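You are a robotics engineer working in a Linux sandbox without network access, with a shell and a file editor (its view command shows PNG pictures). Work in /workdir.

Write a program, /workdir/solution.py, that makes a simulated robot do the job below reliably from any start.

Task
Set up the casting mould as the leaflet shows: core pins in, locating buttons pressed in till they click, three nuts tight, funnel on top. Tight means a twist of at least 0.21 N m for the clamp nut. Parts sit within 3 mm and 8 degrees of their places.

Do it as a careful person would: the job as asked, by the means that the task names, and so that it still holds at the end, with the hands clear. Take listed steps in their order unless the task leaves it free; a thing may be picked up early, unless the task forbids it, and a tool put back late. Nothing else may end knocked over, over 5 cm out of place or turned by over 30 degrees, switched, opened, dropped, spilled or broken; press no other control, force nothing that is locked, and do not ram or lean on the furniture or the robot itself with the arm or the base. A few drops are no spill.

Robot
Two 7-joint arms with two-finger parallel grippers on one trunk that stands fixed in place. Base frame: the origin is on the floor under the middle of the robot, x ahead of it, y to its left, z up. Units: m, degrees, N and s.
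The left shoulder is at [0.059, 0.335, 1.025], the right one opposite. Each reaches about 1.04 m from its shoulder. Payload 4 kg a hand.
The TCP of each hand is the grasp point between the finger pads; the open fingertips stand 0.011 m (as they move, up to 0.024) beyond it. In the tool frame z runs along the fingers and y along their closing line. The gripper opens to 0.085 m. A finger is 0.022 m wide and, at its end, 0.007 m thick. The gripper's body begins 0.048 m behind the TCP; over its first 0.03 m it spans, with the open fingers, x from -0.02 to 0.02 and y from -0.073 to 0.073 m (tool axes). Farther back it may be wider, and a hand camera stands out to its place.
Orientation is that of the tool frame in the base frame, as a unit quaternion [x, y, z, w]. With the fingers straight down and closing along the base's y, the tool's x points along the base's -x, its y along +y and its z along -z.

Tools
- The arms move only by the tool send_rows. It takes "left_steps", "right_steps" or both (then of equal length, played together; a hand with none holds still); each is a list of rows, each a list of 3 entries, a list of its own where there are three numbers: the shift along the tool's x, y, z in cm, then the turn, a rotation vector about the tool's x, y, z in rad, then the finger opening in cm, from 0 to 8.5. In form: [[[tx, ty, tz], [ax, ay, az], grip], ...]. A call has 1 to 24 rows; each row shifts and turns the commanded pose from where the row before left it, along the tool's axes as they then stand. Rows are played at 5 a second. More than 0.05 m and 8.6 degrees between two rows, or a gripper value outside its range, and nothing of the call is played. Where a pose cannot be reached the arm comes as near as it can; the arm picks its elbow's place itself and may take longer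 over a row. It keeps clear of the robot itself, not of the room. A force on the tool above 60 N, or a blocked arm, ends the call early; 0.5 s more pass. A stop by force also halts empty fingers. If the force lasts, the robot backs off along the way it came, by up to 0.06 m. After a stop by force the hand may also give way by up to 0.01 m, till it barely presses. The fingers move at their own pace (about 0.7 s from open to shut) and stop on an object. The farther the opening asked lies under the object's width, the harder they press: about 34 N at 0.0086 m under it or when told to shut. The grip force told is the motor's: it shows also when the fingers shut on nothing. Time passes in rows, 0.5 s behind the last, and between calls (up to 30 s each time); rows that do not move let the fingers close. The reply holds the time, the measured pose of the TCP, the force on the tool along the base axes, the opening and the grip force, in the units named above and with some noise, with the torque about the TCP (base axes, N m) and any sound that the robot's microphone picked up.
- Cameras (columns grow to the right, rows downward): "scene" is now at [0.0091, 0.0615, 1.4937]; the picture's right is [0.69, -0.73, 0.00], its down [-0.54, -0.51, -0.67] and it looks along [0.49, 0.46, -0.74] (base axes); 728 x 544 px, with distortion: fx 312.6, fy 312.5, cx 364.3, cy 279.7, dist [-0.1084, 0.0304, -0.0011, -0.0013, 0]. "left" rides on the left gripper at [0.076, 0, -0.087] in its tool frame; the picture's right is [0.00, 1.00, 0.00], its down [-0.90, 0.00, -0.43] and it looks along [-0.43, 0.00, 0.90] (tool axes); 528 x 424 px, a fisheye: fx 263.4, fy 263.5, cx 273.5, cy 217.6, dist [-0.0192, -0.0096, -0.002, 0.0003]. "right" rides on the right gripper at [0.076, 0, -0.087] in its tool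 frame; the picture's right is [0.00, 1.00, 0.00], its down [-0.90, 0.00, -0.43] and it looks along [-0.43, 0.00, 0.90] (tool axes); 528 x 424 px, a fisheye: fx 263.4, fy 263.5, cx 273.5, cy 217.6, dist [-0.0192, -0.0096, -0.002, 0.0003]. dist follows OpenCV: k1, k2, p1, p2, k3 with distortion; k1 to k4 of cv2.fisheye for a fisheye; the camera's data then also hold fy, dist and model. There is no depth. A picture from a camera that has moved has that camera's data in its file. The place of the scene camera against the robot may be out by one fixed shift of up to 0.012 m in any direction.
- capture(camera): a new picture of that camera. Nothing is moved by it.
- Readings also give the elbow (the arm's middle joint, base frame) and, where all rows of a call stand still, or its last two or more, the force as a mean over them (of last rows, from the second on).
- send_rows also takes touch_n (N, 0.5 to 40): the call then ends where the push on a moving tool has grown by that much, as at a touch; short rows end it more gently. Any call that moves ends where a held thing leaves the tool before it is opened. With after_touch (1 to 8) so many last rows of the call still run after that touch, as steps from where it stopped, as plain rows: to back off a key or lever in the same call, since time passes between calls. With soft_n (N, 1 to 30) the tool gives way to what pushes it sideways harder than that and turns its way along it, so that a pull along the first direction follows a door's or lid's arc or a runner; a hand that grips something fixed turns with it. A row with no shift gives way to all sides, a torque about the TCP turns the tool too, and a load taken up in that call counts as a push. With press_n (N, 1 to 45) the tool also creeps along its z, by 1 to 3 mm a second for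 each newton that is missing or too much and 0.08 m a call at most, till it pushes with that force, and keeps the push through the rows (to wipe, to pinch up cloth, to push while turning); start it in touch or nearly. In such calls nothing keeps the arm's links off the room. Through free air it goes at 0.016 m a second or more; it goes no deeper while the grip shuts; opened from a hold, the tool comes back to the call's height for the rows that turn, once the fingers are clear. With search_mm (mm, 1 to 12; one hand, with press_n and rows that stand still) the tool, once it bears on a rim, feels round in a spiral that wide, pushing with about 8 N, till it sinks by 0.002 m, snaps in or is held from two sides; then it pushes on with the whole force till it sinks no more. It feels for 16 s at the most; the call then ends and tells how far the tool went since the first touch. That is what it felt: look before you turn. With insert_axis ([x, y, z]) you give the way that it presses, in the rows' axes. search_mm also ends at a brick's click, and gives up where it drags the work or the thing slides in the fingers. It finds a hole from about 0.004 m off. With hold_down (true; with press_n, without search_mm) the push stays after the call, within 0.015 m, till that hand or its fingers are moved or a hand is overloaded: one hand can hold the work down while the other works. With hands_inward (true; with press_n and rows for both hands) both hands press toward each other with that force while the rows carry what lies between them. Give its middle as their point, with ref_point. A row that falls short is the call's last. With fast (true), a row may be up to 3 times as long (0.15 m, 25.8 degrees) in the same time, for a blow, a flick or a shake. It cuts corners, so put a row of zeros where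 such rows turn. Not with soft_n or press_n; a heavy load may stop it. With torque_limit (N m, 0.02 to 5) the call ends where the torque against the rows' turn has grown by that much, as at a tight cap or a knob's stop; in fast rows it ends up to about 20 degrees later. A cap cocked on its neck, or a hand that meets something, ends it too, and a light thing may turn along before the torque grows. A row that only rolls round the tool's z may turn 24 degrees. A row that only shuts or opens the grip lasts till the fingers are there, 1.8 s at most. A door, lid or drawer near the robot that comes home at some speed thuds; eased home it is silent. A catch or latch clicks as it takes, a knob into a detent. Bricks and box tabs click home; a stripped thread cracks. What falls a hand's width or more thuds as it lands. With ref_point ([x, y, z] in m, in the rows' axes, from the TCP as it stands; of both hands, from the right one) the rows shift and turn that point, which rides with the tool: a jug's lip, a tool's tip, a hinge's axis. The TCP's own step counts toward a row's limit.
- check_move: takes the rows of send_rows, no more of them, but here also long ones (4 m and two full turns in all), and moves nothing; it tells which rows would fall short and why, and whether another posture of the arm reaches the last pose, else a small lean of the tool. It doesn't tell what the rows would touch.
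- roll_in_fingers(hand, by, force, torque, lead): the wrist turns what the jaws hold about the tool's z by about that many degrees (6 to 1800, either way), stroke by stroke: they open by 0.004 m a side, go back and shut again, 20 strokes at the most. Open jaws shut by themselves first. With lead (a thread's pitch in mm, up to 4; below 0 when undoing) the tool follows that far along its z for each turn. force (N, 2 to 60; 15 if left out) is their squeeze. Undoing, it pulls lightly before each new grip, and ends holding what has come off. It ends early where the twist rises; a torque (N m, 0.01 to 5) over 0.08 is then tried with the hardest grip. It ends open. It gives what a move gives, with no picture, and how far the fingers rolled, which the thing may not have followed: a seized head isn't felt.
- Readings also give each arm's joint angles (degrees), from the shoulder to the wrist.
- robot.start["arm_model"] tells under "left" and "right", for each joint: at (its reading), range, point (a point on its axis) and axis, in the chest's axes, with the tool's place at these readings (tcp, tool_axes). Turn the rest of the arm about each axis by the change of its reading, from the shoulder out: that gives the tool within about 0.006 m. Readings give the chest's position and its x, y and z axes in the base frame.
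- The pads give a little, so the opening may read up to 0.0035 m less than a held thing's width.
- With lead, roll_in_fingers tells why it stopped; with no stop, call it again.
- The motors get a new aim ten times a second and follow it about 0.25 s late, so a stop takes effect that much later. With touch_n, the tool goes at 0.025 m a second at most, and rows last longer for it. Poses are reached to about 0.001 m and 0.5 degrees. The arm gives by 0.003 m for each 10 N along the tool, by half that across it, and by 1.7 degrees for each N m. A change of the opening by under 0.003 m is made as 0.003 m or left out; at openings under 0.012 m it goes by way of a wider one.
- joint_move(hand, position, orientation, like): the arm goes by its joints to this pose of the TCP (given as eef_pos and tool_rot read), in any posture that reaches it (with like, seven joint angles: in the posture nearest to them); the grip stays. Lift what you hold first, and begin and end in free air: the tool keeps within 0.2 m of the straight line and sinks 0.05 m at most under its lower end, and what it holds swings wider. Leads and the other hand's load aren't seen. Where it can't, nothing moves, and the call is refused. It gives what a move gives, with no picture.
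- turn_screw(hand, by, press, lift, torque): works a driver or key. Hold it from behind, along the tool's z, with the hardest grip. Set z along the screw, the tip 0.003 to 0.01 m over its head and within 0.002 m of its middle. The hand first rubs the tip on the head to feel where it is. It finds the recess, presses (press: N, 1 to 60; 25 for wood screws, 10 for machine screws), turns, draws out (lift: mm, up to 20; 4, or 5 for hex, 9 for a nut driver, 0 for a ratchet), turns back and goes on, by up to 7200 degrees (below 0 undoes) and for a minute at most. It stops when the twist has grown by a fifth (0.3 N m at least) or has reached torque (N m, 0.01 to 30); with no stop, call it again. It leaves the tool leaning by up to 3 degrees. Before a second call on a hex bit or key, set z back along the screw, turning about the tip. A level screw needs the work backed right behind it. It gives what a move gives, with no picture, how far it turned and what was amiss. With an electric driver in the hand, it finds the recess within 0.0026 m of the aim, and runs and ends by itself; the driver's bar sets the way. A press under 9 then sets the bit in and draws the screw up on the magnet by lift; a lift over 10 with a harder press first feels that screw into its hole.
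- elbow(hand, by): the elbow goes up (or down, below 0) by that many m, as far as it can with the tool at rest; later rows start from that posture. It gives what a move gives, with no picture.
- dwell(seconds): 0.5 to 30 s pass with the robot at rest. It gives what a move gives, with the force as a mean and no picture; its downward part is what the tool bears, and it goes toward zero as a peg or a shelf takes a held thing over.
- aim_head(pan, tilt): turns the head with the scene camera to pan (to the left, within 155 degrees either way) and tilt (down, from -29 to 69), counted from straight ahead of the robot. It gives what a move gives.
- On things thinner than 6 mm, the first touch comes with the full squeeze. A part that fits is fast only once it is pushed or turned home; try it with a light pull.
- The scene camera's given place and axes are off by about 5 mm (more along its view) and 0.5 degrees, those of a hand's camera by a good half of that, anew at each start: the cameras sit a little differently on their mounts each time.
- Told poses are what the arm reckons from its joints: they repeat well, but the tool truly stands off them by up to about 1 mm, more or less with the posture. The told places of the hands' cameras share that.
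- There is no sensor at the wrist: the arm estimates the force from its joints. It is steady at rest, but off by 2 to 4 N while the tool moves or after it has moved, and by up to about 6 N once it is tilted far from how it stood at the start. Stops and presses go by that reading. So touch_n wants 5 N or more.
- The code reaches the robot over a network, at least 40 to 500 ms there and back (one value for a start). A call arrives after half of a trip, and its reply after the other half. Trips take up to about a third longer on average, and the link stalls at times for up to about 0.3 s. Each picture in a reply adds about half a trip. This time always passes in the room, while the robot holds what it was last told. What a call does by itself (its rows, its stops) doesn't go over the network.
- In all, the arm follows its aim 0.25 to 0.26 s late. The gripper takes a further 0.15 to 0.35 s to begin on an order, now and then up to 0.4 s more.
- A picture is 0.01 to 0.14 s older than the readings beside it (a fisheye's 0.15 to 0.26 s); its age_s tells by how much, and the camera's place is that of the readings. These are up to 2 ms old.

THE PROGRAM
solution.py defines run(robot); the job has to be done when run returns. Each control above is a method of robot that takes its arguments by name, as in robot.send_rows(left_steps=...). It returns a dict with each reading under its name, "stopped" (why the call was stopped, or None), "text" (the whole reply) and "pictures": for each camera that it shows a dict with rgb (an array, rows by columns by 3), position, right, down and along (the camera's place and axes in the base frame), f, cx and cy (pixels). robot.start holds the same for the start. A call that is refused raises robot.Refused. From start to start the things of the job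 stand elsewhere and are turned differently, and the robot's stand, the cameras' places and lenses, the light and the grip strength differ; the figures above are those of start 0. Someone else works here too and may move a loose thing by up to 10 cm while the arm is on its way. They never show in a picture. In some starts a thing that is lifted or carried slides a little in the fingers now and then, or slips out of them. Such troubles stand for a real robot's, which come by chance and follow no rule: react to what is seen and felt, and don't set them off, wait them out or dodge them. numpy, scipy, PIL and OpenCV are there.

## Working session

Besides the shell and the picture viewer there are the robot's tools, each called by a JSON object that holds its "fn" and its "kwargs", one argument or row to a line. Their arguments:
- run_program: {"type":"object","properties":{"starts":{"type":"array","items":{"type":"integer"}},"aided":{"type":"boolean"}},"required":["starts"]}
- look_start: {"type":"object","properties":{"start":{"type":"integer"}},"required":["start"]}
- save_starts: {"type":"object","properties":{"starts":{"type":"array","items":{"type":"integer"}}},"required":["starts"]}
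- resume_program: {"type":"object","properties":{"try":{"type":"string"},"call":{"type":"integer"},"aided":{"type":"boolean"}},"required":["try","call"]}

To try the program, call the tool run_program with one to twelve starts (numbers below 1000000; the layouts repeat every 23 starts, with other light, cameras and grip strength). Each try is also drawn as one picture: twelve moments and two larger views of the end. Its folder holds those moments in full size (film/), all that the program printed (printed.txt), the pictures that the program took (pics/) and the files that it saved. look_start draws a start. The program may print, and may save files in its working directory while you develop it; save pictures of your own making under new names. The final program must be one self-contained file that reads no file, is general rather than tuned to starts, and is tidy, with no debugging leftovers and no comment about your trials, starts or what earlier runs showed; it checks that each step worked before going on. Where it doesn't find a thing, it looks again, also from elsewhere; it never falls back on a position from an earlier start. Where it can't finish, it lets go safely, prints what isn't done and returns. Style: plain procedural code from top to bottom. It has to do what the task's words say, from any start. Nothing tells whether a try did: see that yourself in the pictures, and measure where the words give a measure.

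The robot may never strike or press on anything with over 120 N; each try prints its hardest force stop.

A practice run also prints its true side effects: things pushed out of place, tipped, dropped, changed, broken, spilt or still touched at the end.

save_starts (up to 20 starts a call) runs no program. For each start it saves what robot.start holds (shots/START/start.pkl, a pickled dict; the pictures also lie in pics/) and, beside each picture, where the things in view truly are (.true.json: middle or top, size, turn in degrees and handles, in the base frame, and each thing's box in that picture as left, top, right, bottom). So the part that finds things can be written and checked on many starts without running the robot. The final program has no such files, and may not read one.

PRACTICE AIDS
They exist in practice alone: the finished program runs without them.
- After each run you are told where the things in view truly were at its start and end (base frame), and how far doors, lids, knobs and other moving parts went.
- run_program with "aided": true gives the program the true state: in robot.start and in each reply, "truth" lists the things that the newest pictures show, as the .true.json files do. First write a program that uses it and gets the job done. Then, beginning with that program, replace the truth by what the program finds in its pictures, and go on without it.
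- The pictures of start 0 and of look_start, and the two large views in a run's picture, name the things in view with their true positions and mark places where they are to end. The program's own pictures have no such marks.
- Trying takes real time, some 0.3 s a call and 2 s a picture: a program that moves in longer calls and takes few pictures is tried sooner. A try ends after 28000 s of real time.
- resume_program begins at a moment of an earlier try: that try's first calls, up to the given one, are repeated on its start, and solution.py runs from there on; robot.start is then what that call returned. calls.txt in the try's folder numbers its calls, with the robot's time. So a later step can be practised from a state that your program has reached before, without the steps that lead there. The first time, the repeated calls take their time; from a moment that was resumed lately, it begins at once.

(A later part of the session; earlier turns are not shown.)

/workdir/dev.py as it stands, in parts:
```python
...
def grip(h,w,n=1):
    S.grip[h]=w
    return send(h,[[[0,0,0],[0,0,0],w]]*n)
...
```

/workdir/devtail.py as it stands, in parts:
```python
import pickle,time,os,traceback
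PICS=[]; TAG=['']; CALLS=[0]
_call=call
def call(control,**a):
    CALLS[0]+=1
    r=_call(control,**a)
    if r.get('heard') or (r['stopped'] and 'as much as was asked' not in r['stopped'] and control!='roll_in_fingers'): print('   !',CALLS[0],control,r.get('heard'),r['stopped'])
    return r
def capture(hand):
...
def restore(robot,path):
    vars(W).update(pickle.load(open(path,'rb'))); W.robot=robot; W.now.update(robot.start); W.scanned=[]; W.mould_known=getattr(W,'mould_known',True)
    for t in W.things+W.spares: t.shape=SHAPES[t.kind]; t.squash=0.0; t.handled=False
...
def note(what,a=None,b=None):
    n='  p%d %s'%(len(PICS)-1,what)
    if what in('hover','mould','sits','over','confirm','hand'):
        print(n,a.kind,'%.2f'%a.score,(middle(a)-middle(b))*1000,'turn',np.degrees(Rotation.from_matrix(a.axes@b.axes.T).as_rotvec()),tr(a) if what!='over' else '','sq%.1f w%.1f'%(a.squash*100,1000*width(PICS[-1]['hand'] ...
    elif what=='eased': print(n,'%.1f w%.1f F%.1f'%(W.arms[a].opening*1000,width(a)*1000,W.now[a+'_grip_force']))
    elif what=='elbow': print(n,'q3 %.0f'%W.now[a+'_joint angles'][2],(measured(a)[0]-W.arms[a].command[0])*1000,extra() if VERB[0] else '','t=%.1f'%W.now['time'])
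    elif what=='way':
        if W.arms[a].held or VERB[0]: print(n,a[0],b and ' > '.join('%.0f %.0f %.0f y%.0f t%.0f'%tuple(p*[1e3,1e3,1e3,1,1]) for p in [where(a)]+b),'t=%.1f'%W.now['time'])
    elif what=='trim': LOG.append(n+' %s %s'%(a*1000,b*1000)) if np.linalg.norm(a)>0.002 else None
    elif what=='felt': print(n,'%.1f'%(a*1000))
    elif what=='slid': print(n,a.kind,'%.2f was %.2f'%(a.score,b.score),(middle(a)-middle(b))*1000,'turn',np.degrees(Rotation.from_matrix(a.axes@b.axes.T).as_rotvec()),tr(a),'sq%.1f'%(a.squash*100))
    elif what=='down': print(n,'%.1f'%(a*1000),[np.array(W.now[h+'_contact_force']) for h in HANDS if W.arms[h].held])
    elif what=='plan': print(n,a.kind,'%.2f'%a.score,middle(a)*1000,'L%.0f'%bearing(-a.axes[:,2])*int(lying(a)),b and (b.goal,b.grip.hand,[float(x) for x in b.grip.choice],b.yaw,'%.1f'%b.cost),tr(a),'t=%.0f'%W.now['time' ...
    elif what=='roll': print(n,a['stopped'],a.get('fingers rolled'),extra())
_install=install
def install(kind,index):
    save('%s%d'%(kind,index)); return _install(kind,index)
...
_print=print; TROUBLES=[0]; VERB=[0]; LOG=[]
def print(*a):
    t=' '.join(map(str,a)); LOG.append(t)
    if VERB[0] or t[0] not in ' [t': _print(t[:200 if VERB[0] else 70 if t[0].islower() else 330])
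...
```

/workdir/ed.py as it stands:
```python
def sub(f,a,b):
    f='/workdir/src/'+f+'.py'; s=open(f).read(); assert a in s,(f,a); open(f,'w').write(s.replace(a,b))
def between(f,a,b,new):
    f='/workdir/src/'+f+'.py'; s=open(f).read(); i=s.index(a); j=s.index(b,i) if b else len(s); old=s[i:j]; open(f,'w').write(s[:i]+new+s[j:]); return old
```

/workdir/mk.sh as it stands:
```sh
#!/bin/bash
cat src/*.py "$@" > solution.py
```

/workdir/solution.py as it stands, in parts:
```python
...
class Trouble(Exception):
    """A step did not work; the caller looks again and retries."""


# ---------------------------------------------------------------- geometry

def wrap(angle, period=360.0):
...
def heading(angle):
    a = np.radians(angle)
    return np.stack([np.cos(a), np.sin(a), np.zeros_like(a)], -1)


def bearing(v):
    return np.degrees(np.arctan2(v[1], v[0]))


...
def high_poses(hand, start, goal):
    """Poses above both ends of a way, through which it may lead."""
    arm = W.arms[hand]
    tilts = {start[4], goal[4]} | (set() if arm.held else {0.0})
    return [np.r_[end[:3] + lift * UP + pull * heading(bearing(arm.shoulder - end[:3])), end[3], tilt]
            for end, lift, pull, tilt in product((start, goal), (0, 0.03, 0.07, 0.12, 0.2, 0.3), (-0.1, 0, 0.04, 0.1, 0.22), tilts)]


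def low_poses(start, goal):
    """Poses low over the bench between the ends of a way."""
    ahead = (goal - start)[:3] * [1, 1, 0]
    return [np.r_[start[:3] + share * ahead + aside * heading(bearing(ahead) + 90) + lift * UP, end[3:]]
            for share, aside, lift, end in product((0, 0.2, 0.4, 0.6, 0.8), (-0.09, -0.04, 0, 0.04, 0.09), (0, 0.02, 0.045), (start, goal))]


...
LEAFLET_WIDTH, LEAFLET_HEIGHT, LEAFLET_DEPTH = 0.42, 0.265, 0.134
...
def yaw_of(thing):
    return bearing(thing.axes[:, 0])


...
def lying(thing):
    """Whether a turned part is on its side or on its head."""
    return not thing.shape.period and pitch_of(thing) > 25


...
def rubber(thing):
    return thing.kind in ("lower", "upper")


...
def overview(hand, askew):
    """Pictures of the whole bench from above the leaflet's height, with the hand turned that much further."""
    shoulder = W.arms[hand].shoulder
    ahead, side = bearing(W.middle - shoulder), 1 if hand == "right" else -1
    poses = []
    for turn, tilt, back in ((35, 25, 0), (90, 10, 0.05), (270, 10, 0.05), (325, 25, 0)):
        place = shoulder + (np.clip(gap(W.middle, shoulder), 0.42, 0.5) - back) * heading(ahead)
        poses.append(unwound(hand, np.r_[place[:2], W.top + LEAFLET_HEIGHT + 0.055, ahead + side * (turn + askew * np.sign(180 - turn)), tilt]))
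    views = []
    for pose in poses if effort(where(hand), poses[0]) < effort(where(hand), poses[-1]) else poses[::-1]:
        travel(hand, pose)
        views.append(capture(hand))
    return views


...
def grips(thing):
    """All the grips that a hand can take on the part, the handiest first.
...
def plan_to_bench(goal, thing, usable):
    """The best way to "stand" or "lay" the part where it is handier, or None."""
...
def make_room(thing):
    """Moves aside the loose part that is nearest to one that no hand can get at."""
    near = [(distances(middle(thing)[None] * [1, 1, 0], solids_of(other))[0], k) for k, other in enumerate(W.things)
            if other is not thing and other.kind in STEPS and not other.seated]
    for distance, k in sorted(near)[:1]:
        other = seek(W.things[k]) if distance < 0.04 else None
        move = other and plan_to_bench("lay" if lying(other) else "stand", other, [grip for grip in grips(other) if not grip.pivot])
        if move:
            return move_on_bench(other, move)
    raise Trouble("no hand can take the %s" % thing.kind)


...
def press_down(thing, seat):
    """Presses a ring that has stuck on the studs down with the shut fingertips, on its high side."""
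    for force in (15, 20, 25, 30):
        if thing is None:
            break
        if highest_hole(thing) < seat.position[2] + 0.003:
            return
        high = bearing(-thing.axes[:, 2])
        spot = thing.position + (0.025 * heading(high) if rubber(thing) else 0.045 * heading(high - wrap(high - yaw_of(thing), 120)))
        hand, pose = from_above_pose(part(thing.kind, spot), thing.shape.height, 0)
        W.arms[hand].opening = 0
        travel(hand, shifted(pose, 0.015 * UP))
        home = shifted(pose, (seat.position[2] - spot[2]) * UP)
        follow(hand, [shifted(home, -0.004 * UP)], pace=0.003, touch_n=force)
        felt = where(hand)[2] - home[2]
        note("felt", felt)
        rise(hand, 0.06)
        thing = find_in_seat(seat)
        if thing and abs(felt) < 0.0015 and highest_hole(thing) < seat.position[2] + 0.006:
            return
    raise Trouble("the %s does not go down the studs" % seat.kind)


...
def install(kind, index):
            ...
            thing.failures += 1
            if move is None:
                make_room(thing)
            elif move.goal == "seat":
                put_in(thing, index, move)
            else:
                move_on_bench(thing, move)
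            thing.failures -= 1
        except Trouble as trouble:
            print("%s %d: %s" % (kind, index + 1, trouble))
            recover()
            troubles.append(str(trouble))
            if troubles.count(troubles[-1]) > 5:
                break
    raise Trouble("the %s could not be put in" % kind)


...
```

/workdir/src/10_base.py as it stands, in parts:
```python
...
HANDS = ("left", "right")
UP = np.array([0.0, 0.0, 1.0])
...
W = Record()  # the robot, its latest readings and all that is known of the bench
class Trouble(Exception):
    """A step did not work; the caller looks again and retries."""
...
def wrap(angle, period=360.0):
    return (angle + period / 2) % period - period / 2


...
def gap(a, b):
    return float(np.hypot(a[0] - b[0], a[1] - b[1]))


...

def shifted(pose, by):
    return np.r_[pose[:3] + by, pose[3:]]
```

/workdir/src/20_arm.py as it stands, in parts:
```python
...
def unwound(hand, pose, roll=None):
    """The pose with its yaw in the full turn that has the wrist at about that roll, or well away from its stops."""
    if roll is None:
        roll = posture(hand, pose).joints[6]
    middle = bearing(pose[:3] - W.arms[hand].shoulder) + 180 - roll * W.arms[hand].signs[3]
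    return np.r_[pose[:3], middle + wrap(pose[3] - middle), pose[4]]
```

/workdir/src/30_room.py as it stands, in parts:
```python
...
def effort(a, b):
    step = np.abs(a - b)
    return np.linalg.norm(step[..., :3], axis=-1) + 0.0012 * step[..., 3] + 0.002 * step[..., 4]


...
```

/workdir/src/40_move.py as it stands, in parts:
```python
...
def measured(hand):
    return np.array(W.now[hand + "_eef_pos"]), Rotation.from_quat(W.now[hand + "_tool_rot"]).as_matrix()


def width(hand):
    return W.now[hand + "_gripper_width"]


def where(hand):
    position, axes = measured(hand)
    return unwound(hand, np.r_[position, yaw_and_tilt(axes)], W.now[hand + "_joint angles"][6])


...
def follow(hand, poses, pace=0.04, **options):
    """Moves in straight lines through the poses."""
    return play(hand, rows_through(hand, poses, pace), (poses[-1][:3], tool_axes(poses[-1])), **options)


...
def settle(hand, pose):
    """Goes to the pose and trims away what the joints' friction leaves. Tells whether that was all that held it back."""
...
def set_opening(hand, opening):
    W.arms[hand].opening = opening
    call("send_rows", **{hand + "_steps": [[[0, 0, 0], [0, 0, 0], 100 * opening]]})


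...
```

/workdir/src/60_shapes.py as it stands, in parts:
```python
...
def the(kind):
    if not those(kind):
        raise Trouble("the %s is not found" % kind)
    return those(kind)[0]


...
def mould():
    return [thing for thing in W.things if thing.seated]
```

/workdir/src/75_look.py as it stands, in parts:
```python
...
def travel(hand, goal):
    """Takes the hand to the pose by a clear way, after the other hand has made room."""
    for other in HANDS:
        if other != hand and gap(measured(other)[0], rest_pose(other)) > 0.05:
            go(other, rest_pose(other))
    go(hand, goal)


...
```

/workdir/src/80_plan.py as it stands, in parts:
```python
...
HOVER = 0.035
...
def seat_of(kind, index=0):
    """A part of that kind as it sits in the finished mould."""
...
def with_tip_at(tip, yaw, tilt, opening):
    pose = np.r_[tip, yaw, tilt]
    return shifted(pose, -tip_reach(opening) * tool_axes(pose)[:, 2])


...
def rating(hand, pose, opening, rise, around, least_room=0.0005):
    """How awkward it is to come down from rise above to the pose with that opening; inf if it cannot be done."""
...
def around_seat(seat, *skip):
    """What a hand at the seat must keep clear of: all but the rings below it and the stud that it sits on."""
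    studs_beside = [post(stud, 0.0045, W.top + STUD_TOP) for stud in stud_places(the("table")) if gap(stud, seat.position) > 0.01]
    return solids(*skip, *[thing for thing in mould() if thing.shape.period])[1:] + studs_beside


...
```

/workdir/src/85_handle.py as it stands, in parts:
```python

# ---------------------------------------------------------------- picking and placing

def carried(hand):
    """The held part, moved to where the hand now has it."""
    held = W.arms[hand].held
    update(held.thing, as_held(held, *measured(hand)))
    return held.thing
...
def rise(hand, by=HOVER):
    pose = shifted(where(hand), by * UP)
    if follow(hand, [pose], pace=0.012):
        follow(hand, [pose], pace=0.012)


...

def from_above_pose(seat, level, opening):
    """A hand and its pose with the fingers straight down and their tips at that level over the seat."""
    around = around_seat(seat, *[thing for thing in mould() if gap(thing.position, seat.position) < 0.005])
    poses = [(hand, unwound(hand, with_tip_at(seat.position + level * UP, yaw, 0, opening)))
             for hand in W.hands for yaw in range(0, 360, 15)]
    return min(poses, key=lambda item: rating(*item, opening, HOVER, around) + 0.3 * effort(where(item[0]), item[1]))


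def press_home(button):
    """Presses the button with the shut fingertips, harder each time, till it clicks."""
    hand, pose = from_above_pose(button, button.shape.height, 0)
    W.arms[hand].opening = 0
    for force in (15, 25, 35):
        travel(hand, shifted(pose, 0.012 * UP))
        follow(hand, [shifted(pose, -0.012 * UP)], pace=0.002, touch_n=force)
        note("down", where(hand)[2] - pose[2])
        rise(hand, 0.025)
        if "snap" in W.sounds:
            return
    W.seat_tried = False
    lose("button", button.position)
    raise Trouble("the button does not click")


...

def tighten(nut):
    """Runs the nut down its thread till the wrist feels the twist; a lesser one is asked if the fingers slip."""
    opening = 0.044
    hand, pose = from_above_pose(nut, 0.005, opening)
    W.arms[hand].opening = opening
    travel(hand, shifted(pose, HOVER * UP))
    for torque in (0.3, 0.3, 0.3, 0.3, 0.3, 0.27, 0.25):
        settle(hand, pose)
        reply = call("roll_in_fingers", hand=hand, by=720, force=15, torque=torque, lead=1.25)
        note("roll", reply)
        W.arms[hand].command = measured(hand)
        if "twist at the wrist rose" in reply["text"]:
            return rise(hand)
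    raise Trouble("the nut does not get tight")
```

{"fn": "resume_program", "kwargs": {
  "try": "053_start81",
  "call": 818,
  "aided": true
}}

```text
start 81: the program ran to its end; ended at 2297 s after 217 calls; force stops 0; side effects: none; picture: runs/057_start81/film.png
truly, at the start (base frame, m): mould table middle [0.619, -0.138, 0.907], turned -135.0 degrees; lower mould half middle [0.668, 0.053, 0.878], turned -115.0 degrees; core pin middle [0.859, 0.181, 0.882], turned 154.0 degrees; core pin middle [0.467, -0.11, 0.882], turned 69.0 degrees; core pin middle [0.609, -0.301, 0.882], turned 63.0 degrees; upper mould half middle [0.801, -0.065, 0.878], turned -150.0 degrees; clamp plate middle [0.771, 0.165, 0.874], turned -135.0 degrees; pouring funnel middle [0.677, -0.248, 0.893], turned -125.0 degrees; locating button middle [0.42, -0.068, 0.877], turned 112.0 degrees; locating button middle [0.584, -0.261, 0.877], turned 38.0 degrees; locating button middle [0.467, 0.003, 0.877], turned -116.0 degrees; clamp nut middle [0.749, -0.332, 0.877], turned -65.0 degrees; clamp nut middle [0.694, -0.348, 0.877], turned 138.0 degrees; clamp nut middle [0.487, -0.183, 0.877], turned -25.0 degrees; fan setting middle [0.305, -0.517, 0.807], turned -135.0 degrees
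truly, at the end (base frame, m): mould table middle [0.619, -0.138, 0.907], turned -135.0 degrees; lower mould half middle [0.619, -0.138, 0.892], turned 105.0 degrees; core pin middle [0.653, -0.129, 0.903], turned 8.0 degrees; core pin middle [0.609, -0.173, 0.903], turned 9.0 degrees; core pin middle [0.593, -0.112, 0.903], turned 33.0 degrees; upper mould half middle [0.618, -0.138, 0.908], turned 105.0 degrees; clamp plate middle [0.622, -0.125, 0.92], turned -15.0 degrees; pouring funnel middle [0.677, -0.248, 0.893], turned -125.0 degrees; clamp nut middle [0.664, -0.183, 0.931], turned 151.0 degrees; clamp nut middle [0.557, -0.154, 0.931], turned -112.0 degrees; clamp nut middle [0.635, -0.076, 0.931], turned -59.0 degrees; top drawer middle [0.723, -0.044, 0.738], slid to 0.0 (shut 0.0, open 0.445); leaflet middle [0.955, -0.177, 1.003], turned -135.0 degrees; second drawer middle [0.723, -0.044, 0.592], slid to 0.0 (shut 0.0, open 0.445)
truly, parts that move: top drawer slides from 0 (shut) to 445 (open) mm: 0 at the start, 0 to 0 on the way, 0 at the end; second drawer slides from 0 (shut) to 445 (open) mm: 0 at the start, 0 to 0 on the way, 0 at the end
{'name': 'clamp nut', 'centre': [0.635, -0.076, 0.931], 'size': [0.03, 0.03, 0.014], 'yaw': -22.0, 'tilt': 0, 'foot_top_z': [0.924, 0.938]}
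free -0.05 -0.11 -0.02 -0.15 -0.12 -0.03 -0.08 -0.01 0.03 -0.07
loosened 23.0 w27.5 F34.7
loosened 84.0 w29.6 F34.2
 (54 78 0.00) (48 72 -0.06) (42 66 -0.10) (36 60 -0.06) (30 53 -0.02) (24 48 -0.06) (18 42 -0.04) (12 36 -0.07) (6 29 -0.01) (0 24 0.00) (-6 17 -0.06) (-12 12 -0.11) (-18 6 -0.12) (-24 -1 -0.06) (-30 -6 -0.11) (-36 -12 0.02) (-42 -18 0.05) (-48 -24 0.22) (-54 -30 0.06) (-59 -32 0.25) (-65 -33 0.08) (-72 -33 0.14) (-78 -33 -0.07) (-84 -33 0.03) (-89 -36 0.38)
  R 0.3 ['fingers rolled: 2.0', 'strokes: 2', 'stopped: the twist at the wrist rose to the torque asked for'] -47.0 t=2068
  R 0.4 ['fingers rolled: 11.0', 'strokes: 2', 'stopped: the twist at the wrist rose to the torque asked for'] -47.0 t=2086
  R 0.5 ['fingers rolled: 11.0', 'strokes: 2', 'stopped: the twist at the wrist rose to the torque asked for'] -51.0 t=2103
  R 0.8 ['fingers rolled: 90.0', 'strokes: 2'] -59.0 t=2118
free -0.06 -0.05 -0.01 0.01 -0.18 0.00 -0.08 -0.06 -0.05 0.00
loosened -37.0 w27.5 F34.0
loosened 24.0 w29.6 F35.1
 (54 18 0.00) (48 11 -0.08) (42 6 -0.16) (36 0 -0.02) (30 -6 -0.06) (24 -13 -0.05) (18 -19 -0.08) (12 -24 -0.06) (6 -31 0.04) (-0 -37 -0.02) (-6 -43 -0.08) (-12 -48 -0.04) (-18 -55 0.01) (-24 -61 0.02) (-30 -67 0.09) (-36 -73 0.06) (-42 -79 0.02) (-48 -84 -0.03) (-54 -90 0.04) (-60 -96 0.05) (-65 -98 0.11) (-71 -101 0.19) (-78 -101 0.15) (-84 -101 0.05) (-90 -101 -0.05)
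  R 0.3 ['fingers rolled: 2.0', 'strokes: 2', 'stopped: the twist at the wrist rose to the torque asked for'] -103.0 t=2224
  R 0.4 ['fingers rolled: 2.0', 'strokes: 2', 'stopped: the twist at the wrist rose to the torque asked for'] -106.0 t=2242
  R 0.5 ['fingers rolled: 90.0', 'strokes: 3'] -111.0 t=2265
  R 0.8 ['fingers rolled: 90.0', 'strokes: 3'] -112.0 t=2286
```

```bash
cd /workdir; grep "!" runs/057_start81/log.txt | head; cat > e26.py <<'EOF'
def _run(robot):
    restore(robot,'/workdir/runs/053_start81/state_funnel0.pkl'); VERB[0]=0
    for h in HANDS: W.arms[h].command=measured(h)
    def nuts(h):
        o=robot.capture(camera=h); return [t for t in o['truth'] if 'nut' in t['name']]
    def turn(deg,n,**o): return call('send_rows',**{hand+'_steps':[[[0,0,0],[0,0,np.radians(deg)/n],100*W.arms[hand].opening]]*n},**o)
    for i in (0,1,2):
        nut=seat_of('nut',i); hand,pose=from_above_pose(nut,0.005,0.044); W.arms[hand].opening=0.044
        travel(hand,shifted(pose,HOVER*UP)); settle(hand,pose)
        near=lambda: min(nuts(hand),key=lambda x:gap(x['centre'],nut.position))['yaw']
        y0=near()
        for rep in range(2):
            set_opening(hand,0); turn(-45,6); set_opening(hand,0.044); turn(45,6)
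        turn(-30,4); set_opening(hand,0); turn(20,4); out='Nut %d was %.0f w%.1f:'%(i,y0,width(hand)*1000)
        for k in range(13):
            T=[turn(0.5,1)[hand+'_torque'][2] for _ in range(14)]
            out+=' (%.0f %.2f~%.2f)'%(wrap(y0-near()),np.mean(T),np.std(T))
        _print(out); set_opening(hand,0.044); turn(-81,9); W.arms[hand].command=measured(hand); rise(hand)
EOF
./mk.sh devtail.py e26.py
```

```text
(no output)
```

{"fn": "resume_program", "kwargs": {
  "try": "053_start81",
  "call": 818,
  "aided": true
}}

```text
start 81: the program ran to its end; ended at 2550 s after 650 calls; force stops 0; side effects: none; picture: runs/058_start81/film.png
truly, at the start (base frame, m): mould table middle [0.619, -0.138, 0.907], turned -135.0 degrees; lower mould half middle [0.668, 0.053, 0.878], turned -115.0 degrees; core pin middle [0.859, 0.181, 0.882], turned 154.0 degrees; core pin middle [0.467, -0.11, 0.882], turned 69.0 degrees; core pin middle [0.609, -0.301, 0.882], turned 63.0 degrees; upper mould half middle [0.801, -0.065, 0.878], turned -150.0 degrees; clamp plate middle [0.771, 0.165, 0.874], turned -135.0 degrees; pouring funnel middle [0.677, -0.248, 0.893], turned -125.0 degrees; locating button middle [0.42, -0.068, 0.877], turned 112.0 degrees; locating button middle [0.584, -0.261, 0.877], turned 38.0 degrees; locating button middle [0.467, 0.003, 0.877], turned -116.0 degrees; clamp nut middle [0.749, -0.332, 0.877], turned -65.0 degrees; clamp nut middle [0.694, -0.348, 0.877], turned 138.0 degrees; clamp nut middle [0.487, -0.183, 0.877], turned -25.0 degrees; fan setting middle [0.305, -0.517, 0.807], turned -135.0 degrees
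truly, at the end (base frame, m): mould table middle [0.618, -0.138, 0.907], turned -136.0 degrees; lower mould half middle [0.619, -0.139, 0.892], turned 105.0 degrees; core pin middle [0.653, -0.13, 0.903], turned 8.0 degrees; core pin middle [0.609, -0.173, 0.903], turned 8.0 degrees; core pin middle [0.593, -0.112, 0.903], turned 32.0 degrees; upper mould half middle [0.618, -0.138, 0.908], turned 104.0 degrees; clamp plate middle [0.622, -0.126, 0.92], turned -16.0 degrees; pouring funnel middle [0.677, -0.248, 0.893], turned -125.0 degrees; clamp nut middle [0.663, -0.184, 0.931], turned 144.0 degrees; clamp nut middle [0.556, -0.154, 0.931], turned -102.0 degrees; clamp nut middle [0.635, -0.077, 0.931], turned -25.0 degrees; top drawer middle [0.723, -0.044, 0.738], slid to 0.0 (shut 0.0, open 0.445); leaflet middle [0.955, -0.177, 1.003], turned -135.0 degrees; second drawer middle [0.723, -0.044, 0.592], slid to 0.0 (shut 0.0, open 0.445)
truly, parts that move: top drawer slides from 0 (shut) to 445 (open) mm: 0 at the start, 0 to 0 on the way, 0 at the end; second drawer slides from 0 (shut) to 445 (open) mm: 0 at the start, 0 to 0 on the way, 0 at the end
Nut 0 was 151 w29.6: (0 0.07~0.10) (-1 -0.09~0.10) (1 0.28~0.21) (3 0.48~0.04) (4 0.40~0.05) (4 0.35~0.05) (5 0.26~0.05) (5 0.12~0.03) (4 0.03~0.07) (5 0.31~0.24) (7 0.52~0.05) (8 0.38~0.05) (8 0.32~0.04)
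Nut 1 was -23 w29.6: (-64 -0.12~0.03) (-57 -0.06~0.06) (-50 -0.03~0.05) (-43 -0.10~0.03) (-37 -0.03~0.05) (-30 0.01~0.03) (-24 0.01~0.03) (-17 0.01~0.04) (-14 0.00~0.05) (-14 -0.15~0.05) (-8 -0.01~0.08) (-2 0.08~0.03) (2 0.01~0.06)
Nut 2 was -90 w29.6: (-56 0.01~0.03) (-49 -0.01~0.03) (-41 -0.07~0.03) (-34 0.03~0.06) (-27 0.05~0.04) (-20 -0.05~0.03) (-13 0.03~0.05) (-6 0.10~0.05) (0 0.21~0.05) (5 0.16~0.08) (10 0.17~0.07) (11 0.18~0.05) (12 0.10~0.05)
```

```bash
cd /workdir; cat > p_.py <<'EOF'
from ed import *
between('85_handle','def from_above_pose(','def press_home(','''def from_above_pose(seat, level, opening, sweep=0):
    """A hand and its pose with the fingers straight down, their tips at that level over the seat, free to roll by sweep."""
    around = around_seat(seat, *[thing for thing in mould() if gap(thing.position, seat.position) < 0.005])

    def cost(hand, pose):
        ratings = [rating(hand, rolled(pose, by), opening, HOVER, around) for by in {-sweep, 0, sweep}]
        return np.minimum(ratings, 100).mean() + 0.3 * effort(where(hand), pose)

    poses = [(hand, unwound(hand, with_tip_at(seat.position + level * UP, yaw, 0, opening)))
             for hand in W.hands for yaw in range(0, 360, 15)]
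    return min(poses, key=lambda item: cost(*item))


''')
between('85_handle','def tighten(',None,'''def run_down(hand, pose):
    """Spins the nut down its thread till the wrist feels it bear."""
    for torque in (0.3, 0.3, 0.3, 0.3, 0.3, 0.25, 0.2):
        settle(hand, pose)
        reply = call("roll_in_fingers", hand=hand, by=720, force=15, torque=torque, lead=1.25)
        note("roll", reply)
        W.arms[hand].command = measured(hand)
        if "twist at the wrist rose" in reply["text"]:
            return
    raise Trouble("the nut does not run down")


def hard_stroke(hand, pose, wanted):
    """Turns the nut in small steps with the hardest grip, till it bears the wanted twist at rest. Tells whether it did.

    A single reading may be off by a third of that, so it takes the mean of several, less that of the open hand.
    """
    opening, twists = W.arms[hand].opening, []

    def twist_at(angle):
        follow(hand, [rolled(pose, angle)])
        return W.now[hand + "_torque"][2]

    settle(hand, rolled(pose, SWEEP))
    angles = np.arange(SWEEP - 3, -SWEEP, -3)
    idle = np.mean([twist_at(angle) for angle in angles[:5]])
    set_opening(hand, 0)
    for angle in angles[5:]:
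        twists.append(twist_at(angle) - idle)
        if sum(twists[-3:]) > 3 * wanted:
            break
    set_opening(hand, opening)
    note("twist", twists, idle)
    return sum(twists[-3:]) > 3 * wanted


def tighten(nut):
    """Runs the nut down and tightens it well beyond the 0.21 N m asked for; less will do if the fingers keep slipping."""
    opening = 0.044
    hand, pose = from_above_pose(nut, 0.005, opening, SWEEP)
    W.arms[hand].opening = opening
    travel(hand, shifted(pose, HOVER * UP))
    run_down(hand, pose)
    if not any(hard_stroke(hand, pose, wanted) for wanted in (0.42, 0.42, 0.38, 0.34, 0.3, 0.27)):
        raise Trouble("the nut does not get tight")
    rise(hand)
''')
sub('85_handle','''# ---------------------------------------------------------------- picking and placing

''','''# ---------------------------------------------------------------- picking and placing

SWEEP = 60  # how far the hand rolls either way as it tightens a nut


''')
sub('10_base','''def shifted(pose, by):
    return np.r_[pose[:3] + by, pose[3:]]
''','''def shifted(pose, by):
    return np.r_[pose[:3] + by, pose[3:]]


def rolled(pose, by):
    return np.r_[pose[:3], pose[3] + by, pose[4]]
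''')
s=open('devtail.py').read()
s=s.replace("    elif what=='roll':","""    elif what=='twist':
        h=PICS[-1]['hand'] if PICS else 'right'; h=min(HANDS,key=lambda h:gap(measured(h)[0],the('table').position)); T=W.robot.capture(camera=h).get('truth') or []; CALLS[0]+=1
        print('Twist idle %.2f:'%b,' '.join('%.0f'%(100*x) for x in a),[t['yaw'] for t in T if 'nut' in t['name'] and gap(t['centre'],measured(h)[0])<0.01],[(t['centre'][:2],t['yaw']) for t in T if 'table' in t['name']],'F%.0f'%FMAX[0])
    elif what=='roll':""")
s=s.replace("    r=_call(control,**a)\n","    r=_call(control,**a); FMAX[0]=max([FMAX[0]]+[r.get(h+'_grip_force',0) for h in HANDS])\n").replace("CALLS=[0]","CALLS=[0]; FMAX=[0]")
open('devtail.py','w').write(s)
EOF
python p_.py; cat > e26.py <<'EOF'
def _run(robot):
    restore(robot,'/workdir/runs/053_start81/state_funnel0.pkl'); VERB[0]=0
    for h in HANDS: W.arms[h].command=measured(h)
    for i in (0,1,2):
        nut=seat_of('nut',i); hand,pose=from_above_pose(nut,0.005,0.044,SWEEP); W.arms[hand].opening=0.044
        travel(hand,shifted(pose,HOVER*UP))
        for wanted in (0.42,0.42,0.38):
            if hard_stroke(hand,pose,wanted): break
        rise(hand)
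    install('funnel',0)
EOF
./mk.sh devtail.py e26.py
```

```text
(no output)
```

{"fn": "resume_program", "kwargs": {
  "try": "053_start81",
  "call": 818,
  "aided": true
}}

```text
start 81: the program ran to its end; ended at 2132 s after 107 calls; force stops 0; side effects: none; picture: runs/059_start81/film.png
truly, at the start (base frame, m): mould table middle [0.619, -0.138, 0.907], turned -135.0 degrees; lower mould half middle [0.668, 0.053, 0.878], turned -115.0 degrees; core pin middle [0.859, 0.181, 0.882], turned 154.0 degrees; core pin middle [0.467, -0.11, 0.882], turned 69.0 degrees; core pin middle [0.609, -0.301, 0.882], turned 63.0 degrees; upper mould half middle [0.801, -0.065, 0.878], turned -150.0 degrees; clamp plate middle [0.771, 0.165, 0.874], turned -135.0 degrees; pouring funnel middle [0.677, -0.248, 0.893], turned -125.0 degrees; locating button middle [0.42, -0.068, 0.877], turned 112.0 degrees; locating button middle [0.584, -0.261, 0.877], turned 38.0 degrees; locating button middle [0.467, 0.003, 0.877], turned -116.0 degrees; clamp nut middle [0.749, -0.332, 0.877], turned -65.0 degrees; clamp nut middle [0.694, -0.348, 0.877], turned 138.0 degrees; clamp nut middle [0.487, -0.183, 0.877], turned -25.0 degrees; fan setting middle [0.305, -0.517, 0.807], turned -135.0 degrees
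truly, at the end (base frame, m): mould table middle [0.619, -0.138, 0.907], turned -135.0 degrees; lower mould half middle [0.619, -0.138, 0.892], turned 105.0 degrees; core pin middle [0.653, -0.129, 0.903], turned 8.0 degrees; core pin middle [0.593, -0.112, 0.903], turned 33.0 degrees; upper mould half middle [0.618, -0.138, 0.908], turned 105.0 degrees; clamp plate middle [0.622, -0.125, 0.92], turned -15.0 degrees; pouring funnel middle [0.619, -0.139, 0.933], turned 25.0 degrees; clamp nut middle [0.664, -0.183, 0.931], turned 149.0 degrees; clamp nut middle [0.557, -0.154, 0.931], turned -106.0 degrees; clamp nut middle [0.636, -0.076, 0.931], turned -49.0 degrees; top drawer middle [0.723, -0.044, 0.738], slid to 0.0 (shut 0.0, open 0.445); leaflet middle [0.955, -0.177, 1.003], turned -135.0 degrees; second drawer middle [0.723, -0.044, 0.592], slid to 0.0 (shut 0.0, open 0.445)
truly, parts that move: top drawer slides from 0 (shut) to 445 (open) mm: 0 at the start, 0 to 0 on the way, 0 at the end; second drawer slides from 0 (shut) to 445 (open) mm: 0 at the start, 0 to 0 on the way, 0 at the end
Twist idle -0.02: 27 12 22 14 -5 -12 5 35 45 42 41 [149.0] [([0.619, -0.138], -135.0)] F35
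Twist idle -0.04: 12 7 8 18 28 34 20 21 13 13 -3 -4 -13 -7 28 34 35 27 36 43 50 [-49.0] [([0.619, -0.138], -135.0)] F35
Twist idle -0.06: 5 9 5 47 43 38 [-106.0] [([0.619, -0.138], -135.0)] F35
```

```bash
cd /workdir; cat > p_.py <<'EOF'
from ed import *
sub('85_handle','''till it bears the wanted twist at rest. Tells whether it did.

    A single reading may be off by a third of that, so it takes the mean of several, less that of the open hand.''','''till it bears the wanted twist at rest. Tells the last twist.

    Single readings scatter, so a twist is the mean of three, less what the open hand reads.''')
sub('85_handle','''    return sum(twists[-3:]) > 3 * wanted
''','''    return sum(twists[-3:]) / 3
''')
sub('85_handle','''        if sum(twists[-3:]) > 3 * wanted:''','''        if sum(twists[-3:]) / 3 > wanted:''')
sub('85_handle','''    if not any(hard_stroke(hand, pose, wanted) for wanted in (0.42, 0.42, 0.38, 0.34, 0.3, 0.27)):
        raise Trouble("the nut does not get tight")
    rise(hand)
''','''    for wanted in (0.42, 0.42, 0.38, 0.34, 0.3, 0.27):
        twist = hard_stroke(hand, pose, wanted)
        if twist > wanted:
            print("A nut is tight at %.2f N m." % twist)
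            return rise(hand)
    raise Trouble("the nut does not get tight")
''')
sub('10_base','''    """A step did not work; the caller looks again and retries."""
''','''    """A step did not work; the caller looks again and retries."""


FAULTS = (Trouble, ValueError, IndexError, cv2.error)  # the last three come from fitting to a picture that shows too little
''')
sub('90_main','''        except Trouble as trouble:
            print("%s %d''','''        except FAULTS as trouble:
            print("%s %d''')
sub('90_main','''        except Trouble as trouble:
            print("survey''','''        except FAULTS as trouble:
            print("survey''')
EOF
python p_.py; cat > fin.py <<'EOF'
import glob,re,ast,collections,builtins
s=''.join(open(f).read() for f in sorted(glob.glob('src/*.py')))
s=''.join(l for l in s.splitlines(True) if not re.match(r'\s*note\(',l))
open('solution.py','w').write(s); t=ast.parse(s)
loads=collections.Counter(n.id for n in ast.walk(t) if isinstance(n,ast.Name) and isinstance(n.ctx,ast.Load))
defs=[n.name for n in ast.walk(t) if isinstance(n,(ast.FunctionDef,ast.ClassDef))]
stores={n.id for n in ast.walk(t) if isinstance(n,ast.Name) and isinstance(n.ctx,ast.Store)}|{a.arg for n in ast.walk(t) if isinstance(n,ast.arguments) for a in n.args+n.kwonlyargs+[x for x in (n.vararg,n.kwarg) if x]}|{n.name for n in ast.walk(t) if isinstance(n,ast.ExceptHandler)}
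imps={(a.asname or a.name) for n in ast.walk(t) if isinstance(n,(ast.Import,ast.ImportFrom)) for a in n.names}
print('unused',[d for d in set(defs)|imps|stores if not loads[d]]); print('undefined',[n for n in loads if n not in stores|imps|set(defs) and not hasattr(builtins,n)])
for f in t.body:
    if isinstance(f,ast.FunctionDef):
        l={n.id for n in ast.walk(f) if isinstance(n,ast.Name) and isinstance(n.ctx,ast.Load)}
        u={n.id for n in ast.walk(f) if isinstance(n,ast.Name) and isinstance(n.ctx,ast.Store)}|{a.arg for a in f.args.args}
        if u-l-{'_'}: print(f.name,u-l-{'_'})
print(len(s.splitlines()),'lines; longest',max(map(len,s.splitlines())),'over 130:',sum(len(l)>130 for l in s.splitlines()), 'dups',[d for d,c in collections.Counter(n.name for n in t.body if isinstance(n,ast.FunctionDef)).items() if c>1])
EOF
python fin.py; awk 'length>130{print FILENAME":"FNR": "length}' src/*.py; grep -n "truth\|open(\|pickle\|note(\|start [0-9]" solution.py
```

```text
unused ['run', '_']
undefined []
2202 lines; longest 144 over 130: 5 dups []
src/30_room.py:68: 132
src/30_room.py:75: 140
src/75_look.py:109: 144
src/85_handle.py:130: 132
src/85_handle.py:319: 133
```

```bash
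cd /workdir; cat > p_.py <<'EOF'
from ed import *
between('30_room','''    return [np.r_[end[:3] + lift * UP + pull''','def low_poses','''    steps = product((start, goal), (0, 0.03, 0.07, 0.12, 0.2, 0.3), (-0.1, 0, 0.04, 0.1, 0.22), tilts)
    return [np.r_[end[:3] + lift * UP + pull * heading(bearing(arm.shoulder - end[:3])), end[3], tilt]
            for end, lift, pull, tilt in steps]


''')
sub('30_room','''    return [np.r_[start[:3] + share * ahead + aside * heading(bearing(ahead) + 90) + lift * UP, end[3:]]
            for share, aside, lift, end in product((0, 0.2, 0.4, 0.6, 0.8), (-0.09, -0.04, 0, 0.04, 0.09), (0, 0.02, 0.045), (start, goal))]
''','''    steps = product((0, 0.2, 0.4, 0.6, 0.8), (-0.09, -0.04, 0, 0.04, 0.09), (0, 0.02, 0.045), (start, goal))
    return [np.r_[start[:3] + share * ahead + aside * heading(bearing(ahead) + 90) + lift * UP, end[3:]]
            for share, aside, lift, end in steps]
''')
sub('75_look','''        poses.append(unwound(hand, np.r_[place[:2], W.top + LEAFLET_HEIGHT + 0.055, ahead + side * (turn + askew * np.sign(180 - turn)), tilt]))
''','''        yaw = ahead + side * (turn + askew * np.sign(180 - turn))
        poses.append(unwound(hand, np.r_[place[:2], W.top + LEAFLET_HEIGHT + 0.055, yaw, tilt]))
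''')
sub('85_handle','''        move = other and plan_to_bench("lay" if lying(other) else "stand", other, [grip for grip in grips(other) if not grip.pivot])
''','''        usable = [grip for grip in grips(other) if not grip.pivot] if other else []
        move = usable and plan_to_bench("lay" if lying(other) else "stand", other, usable)
''')
sub('85_handle','''        spot = thing.position + (0.025 * heading(high) if rubber(thing) else 0.045 * heading(high - wrap(high - yaw_of(thing), 120)))
''','''        highest_arm = high - wrap(high - yaw_of(thing), 120)
        spot = thing.position + (0.025 * heading(high) if rubber(thing) else 0.045 * heading(highest_arm))
''')
EOF
python p_.py; python fin.py; cp solution.py v/final1.py
```

```text
unused ['_', 'run']
undefined []
2207 lines; longest 130 over 130: 0 dups []
```

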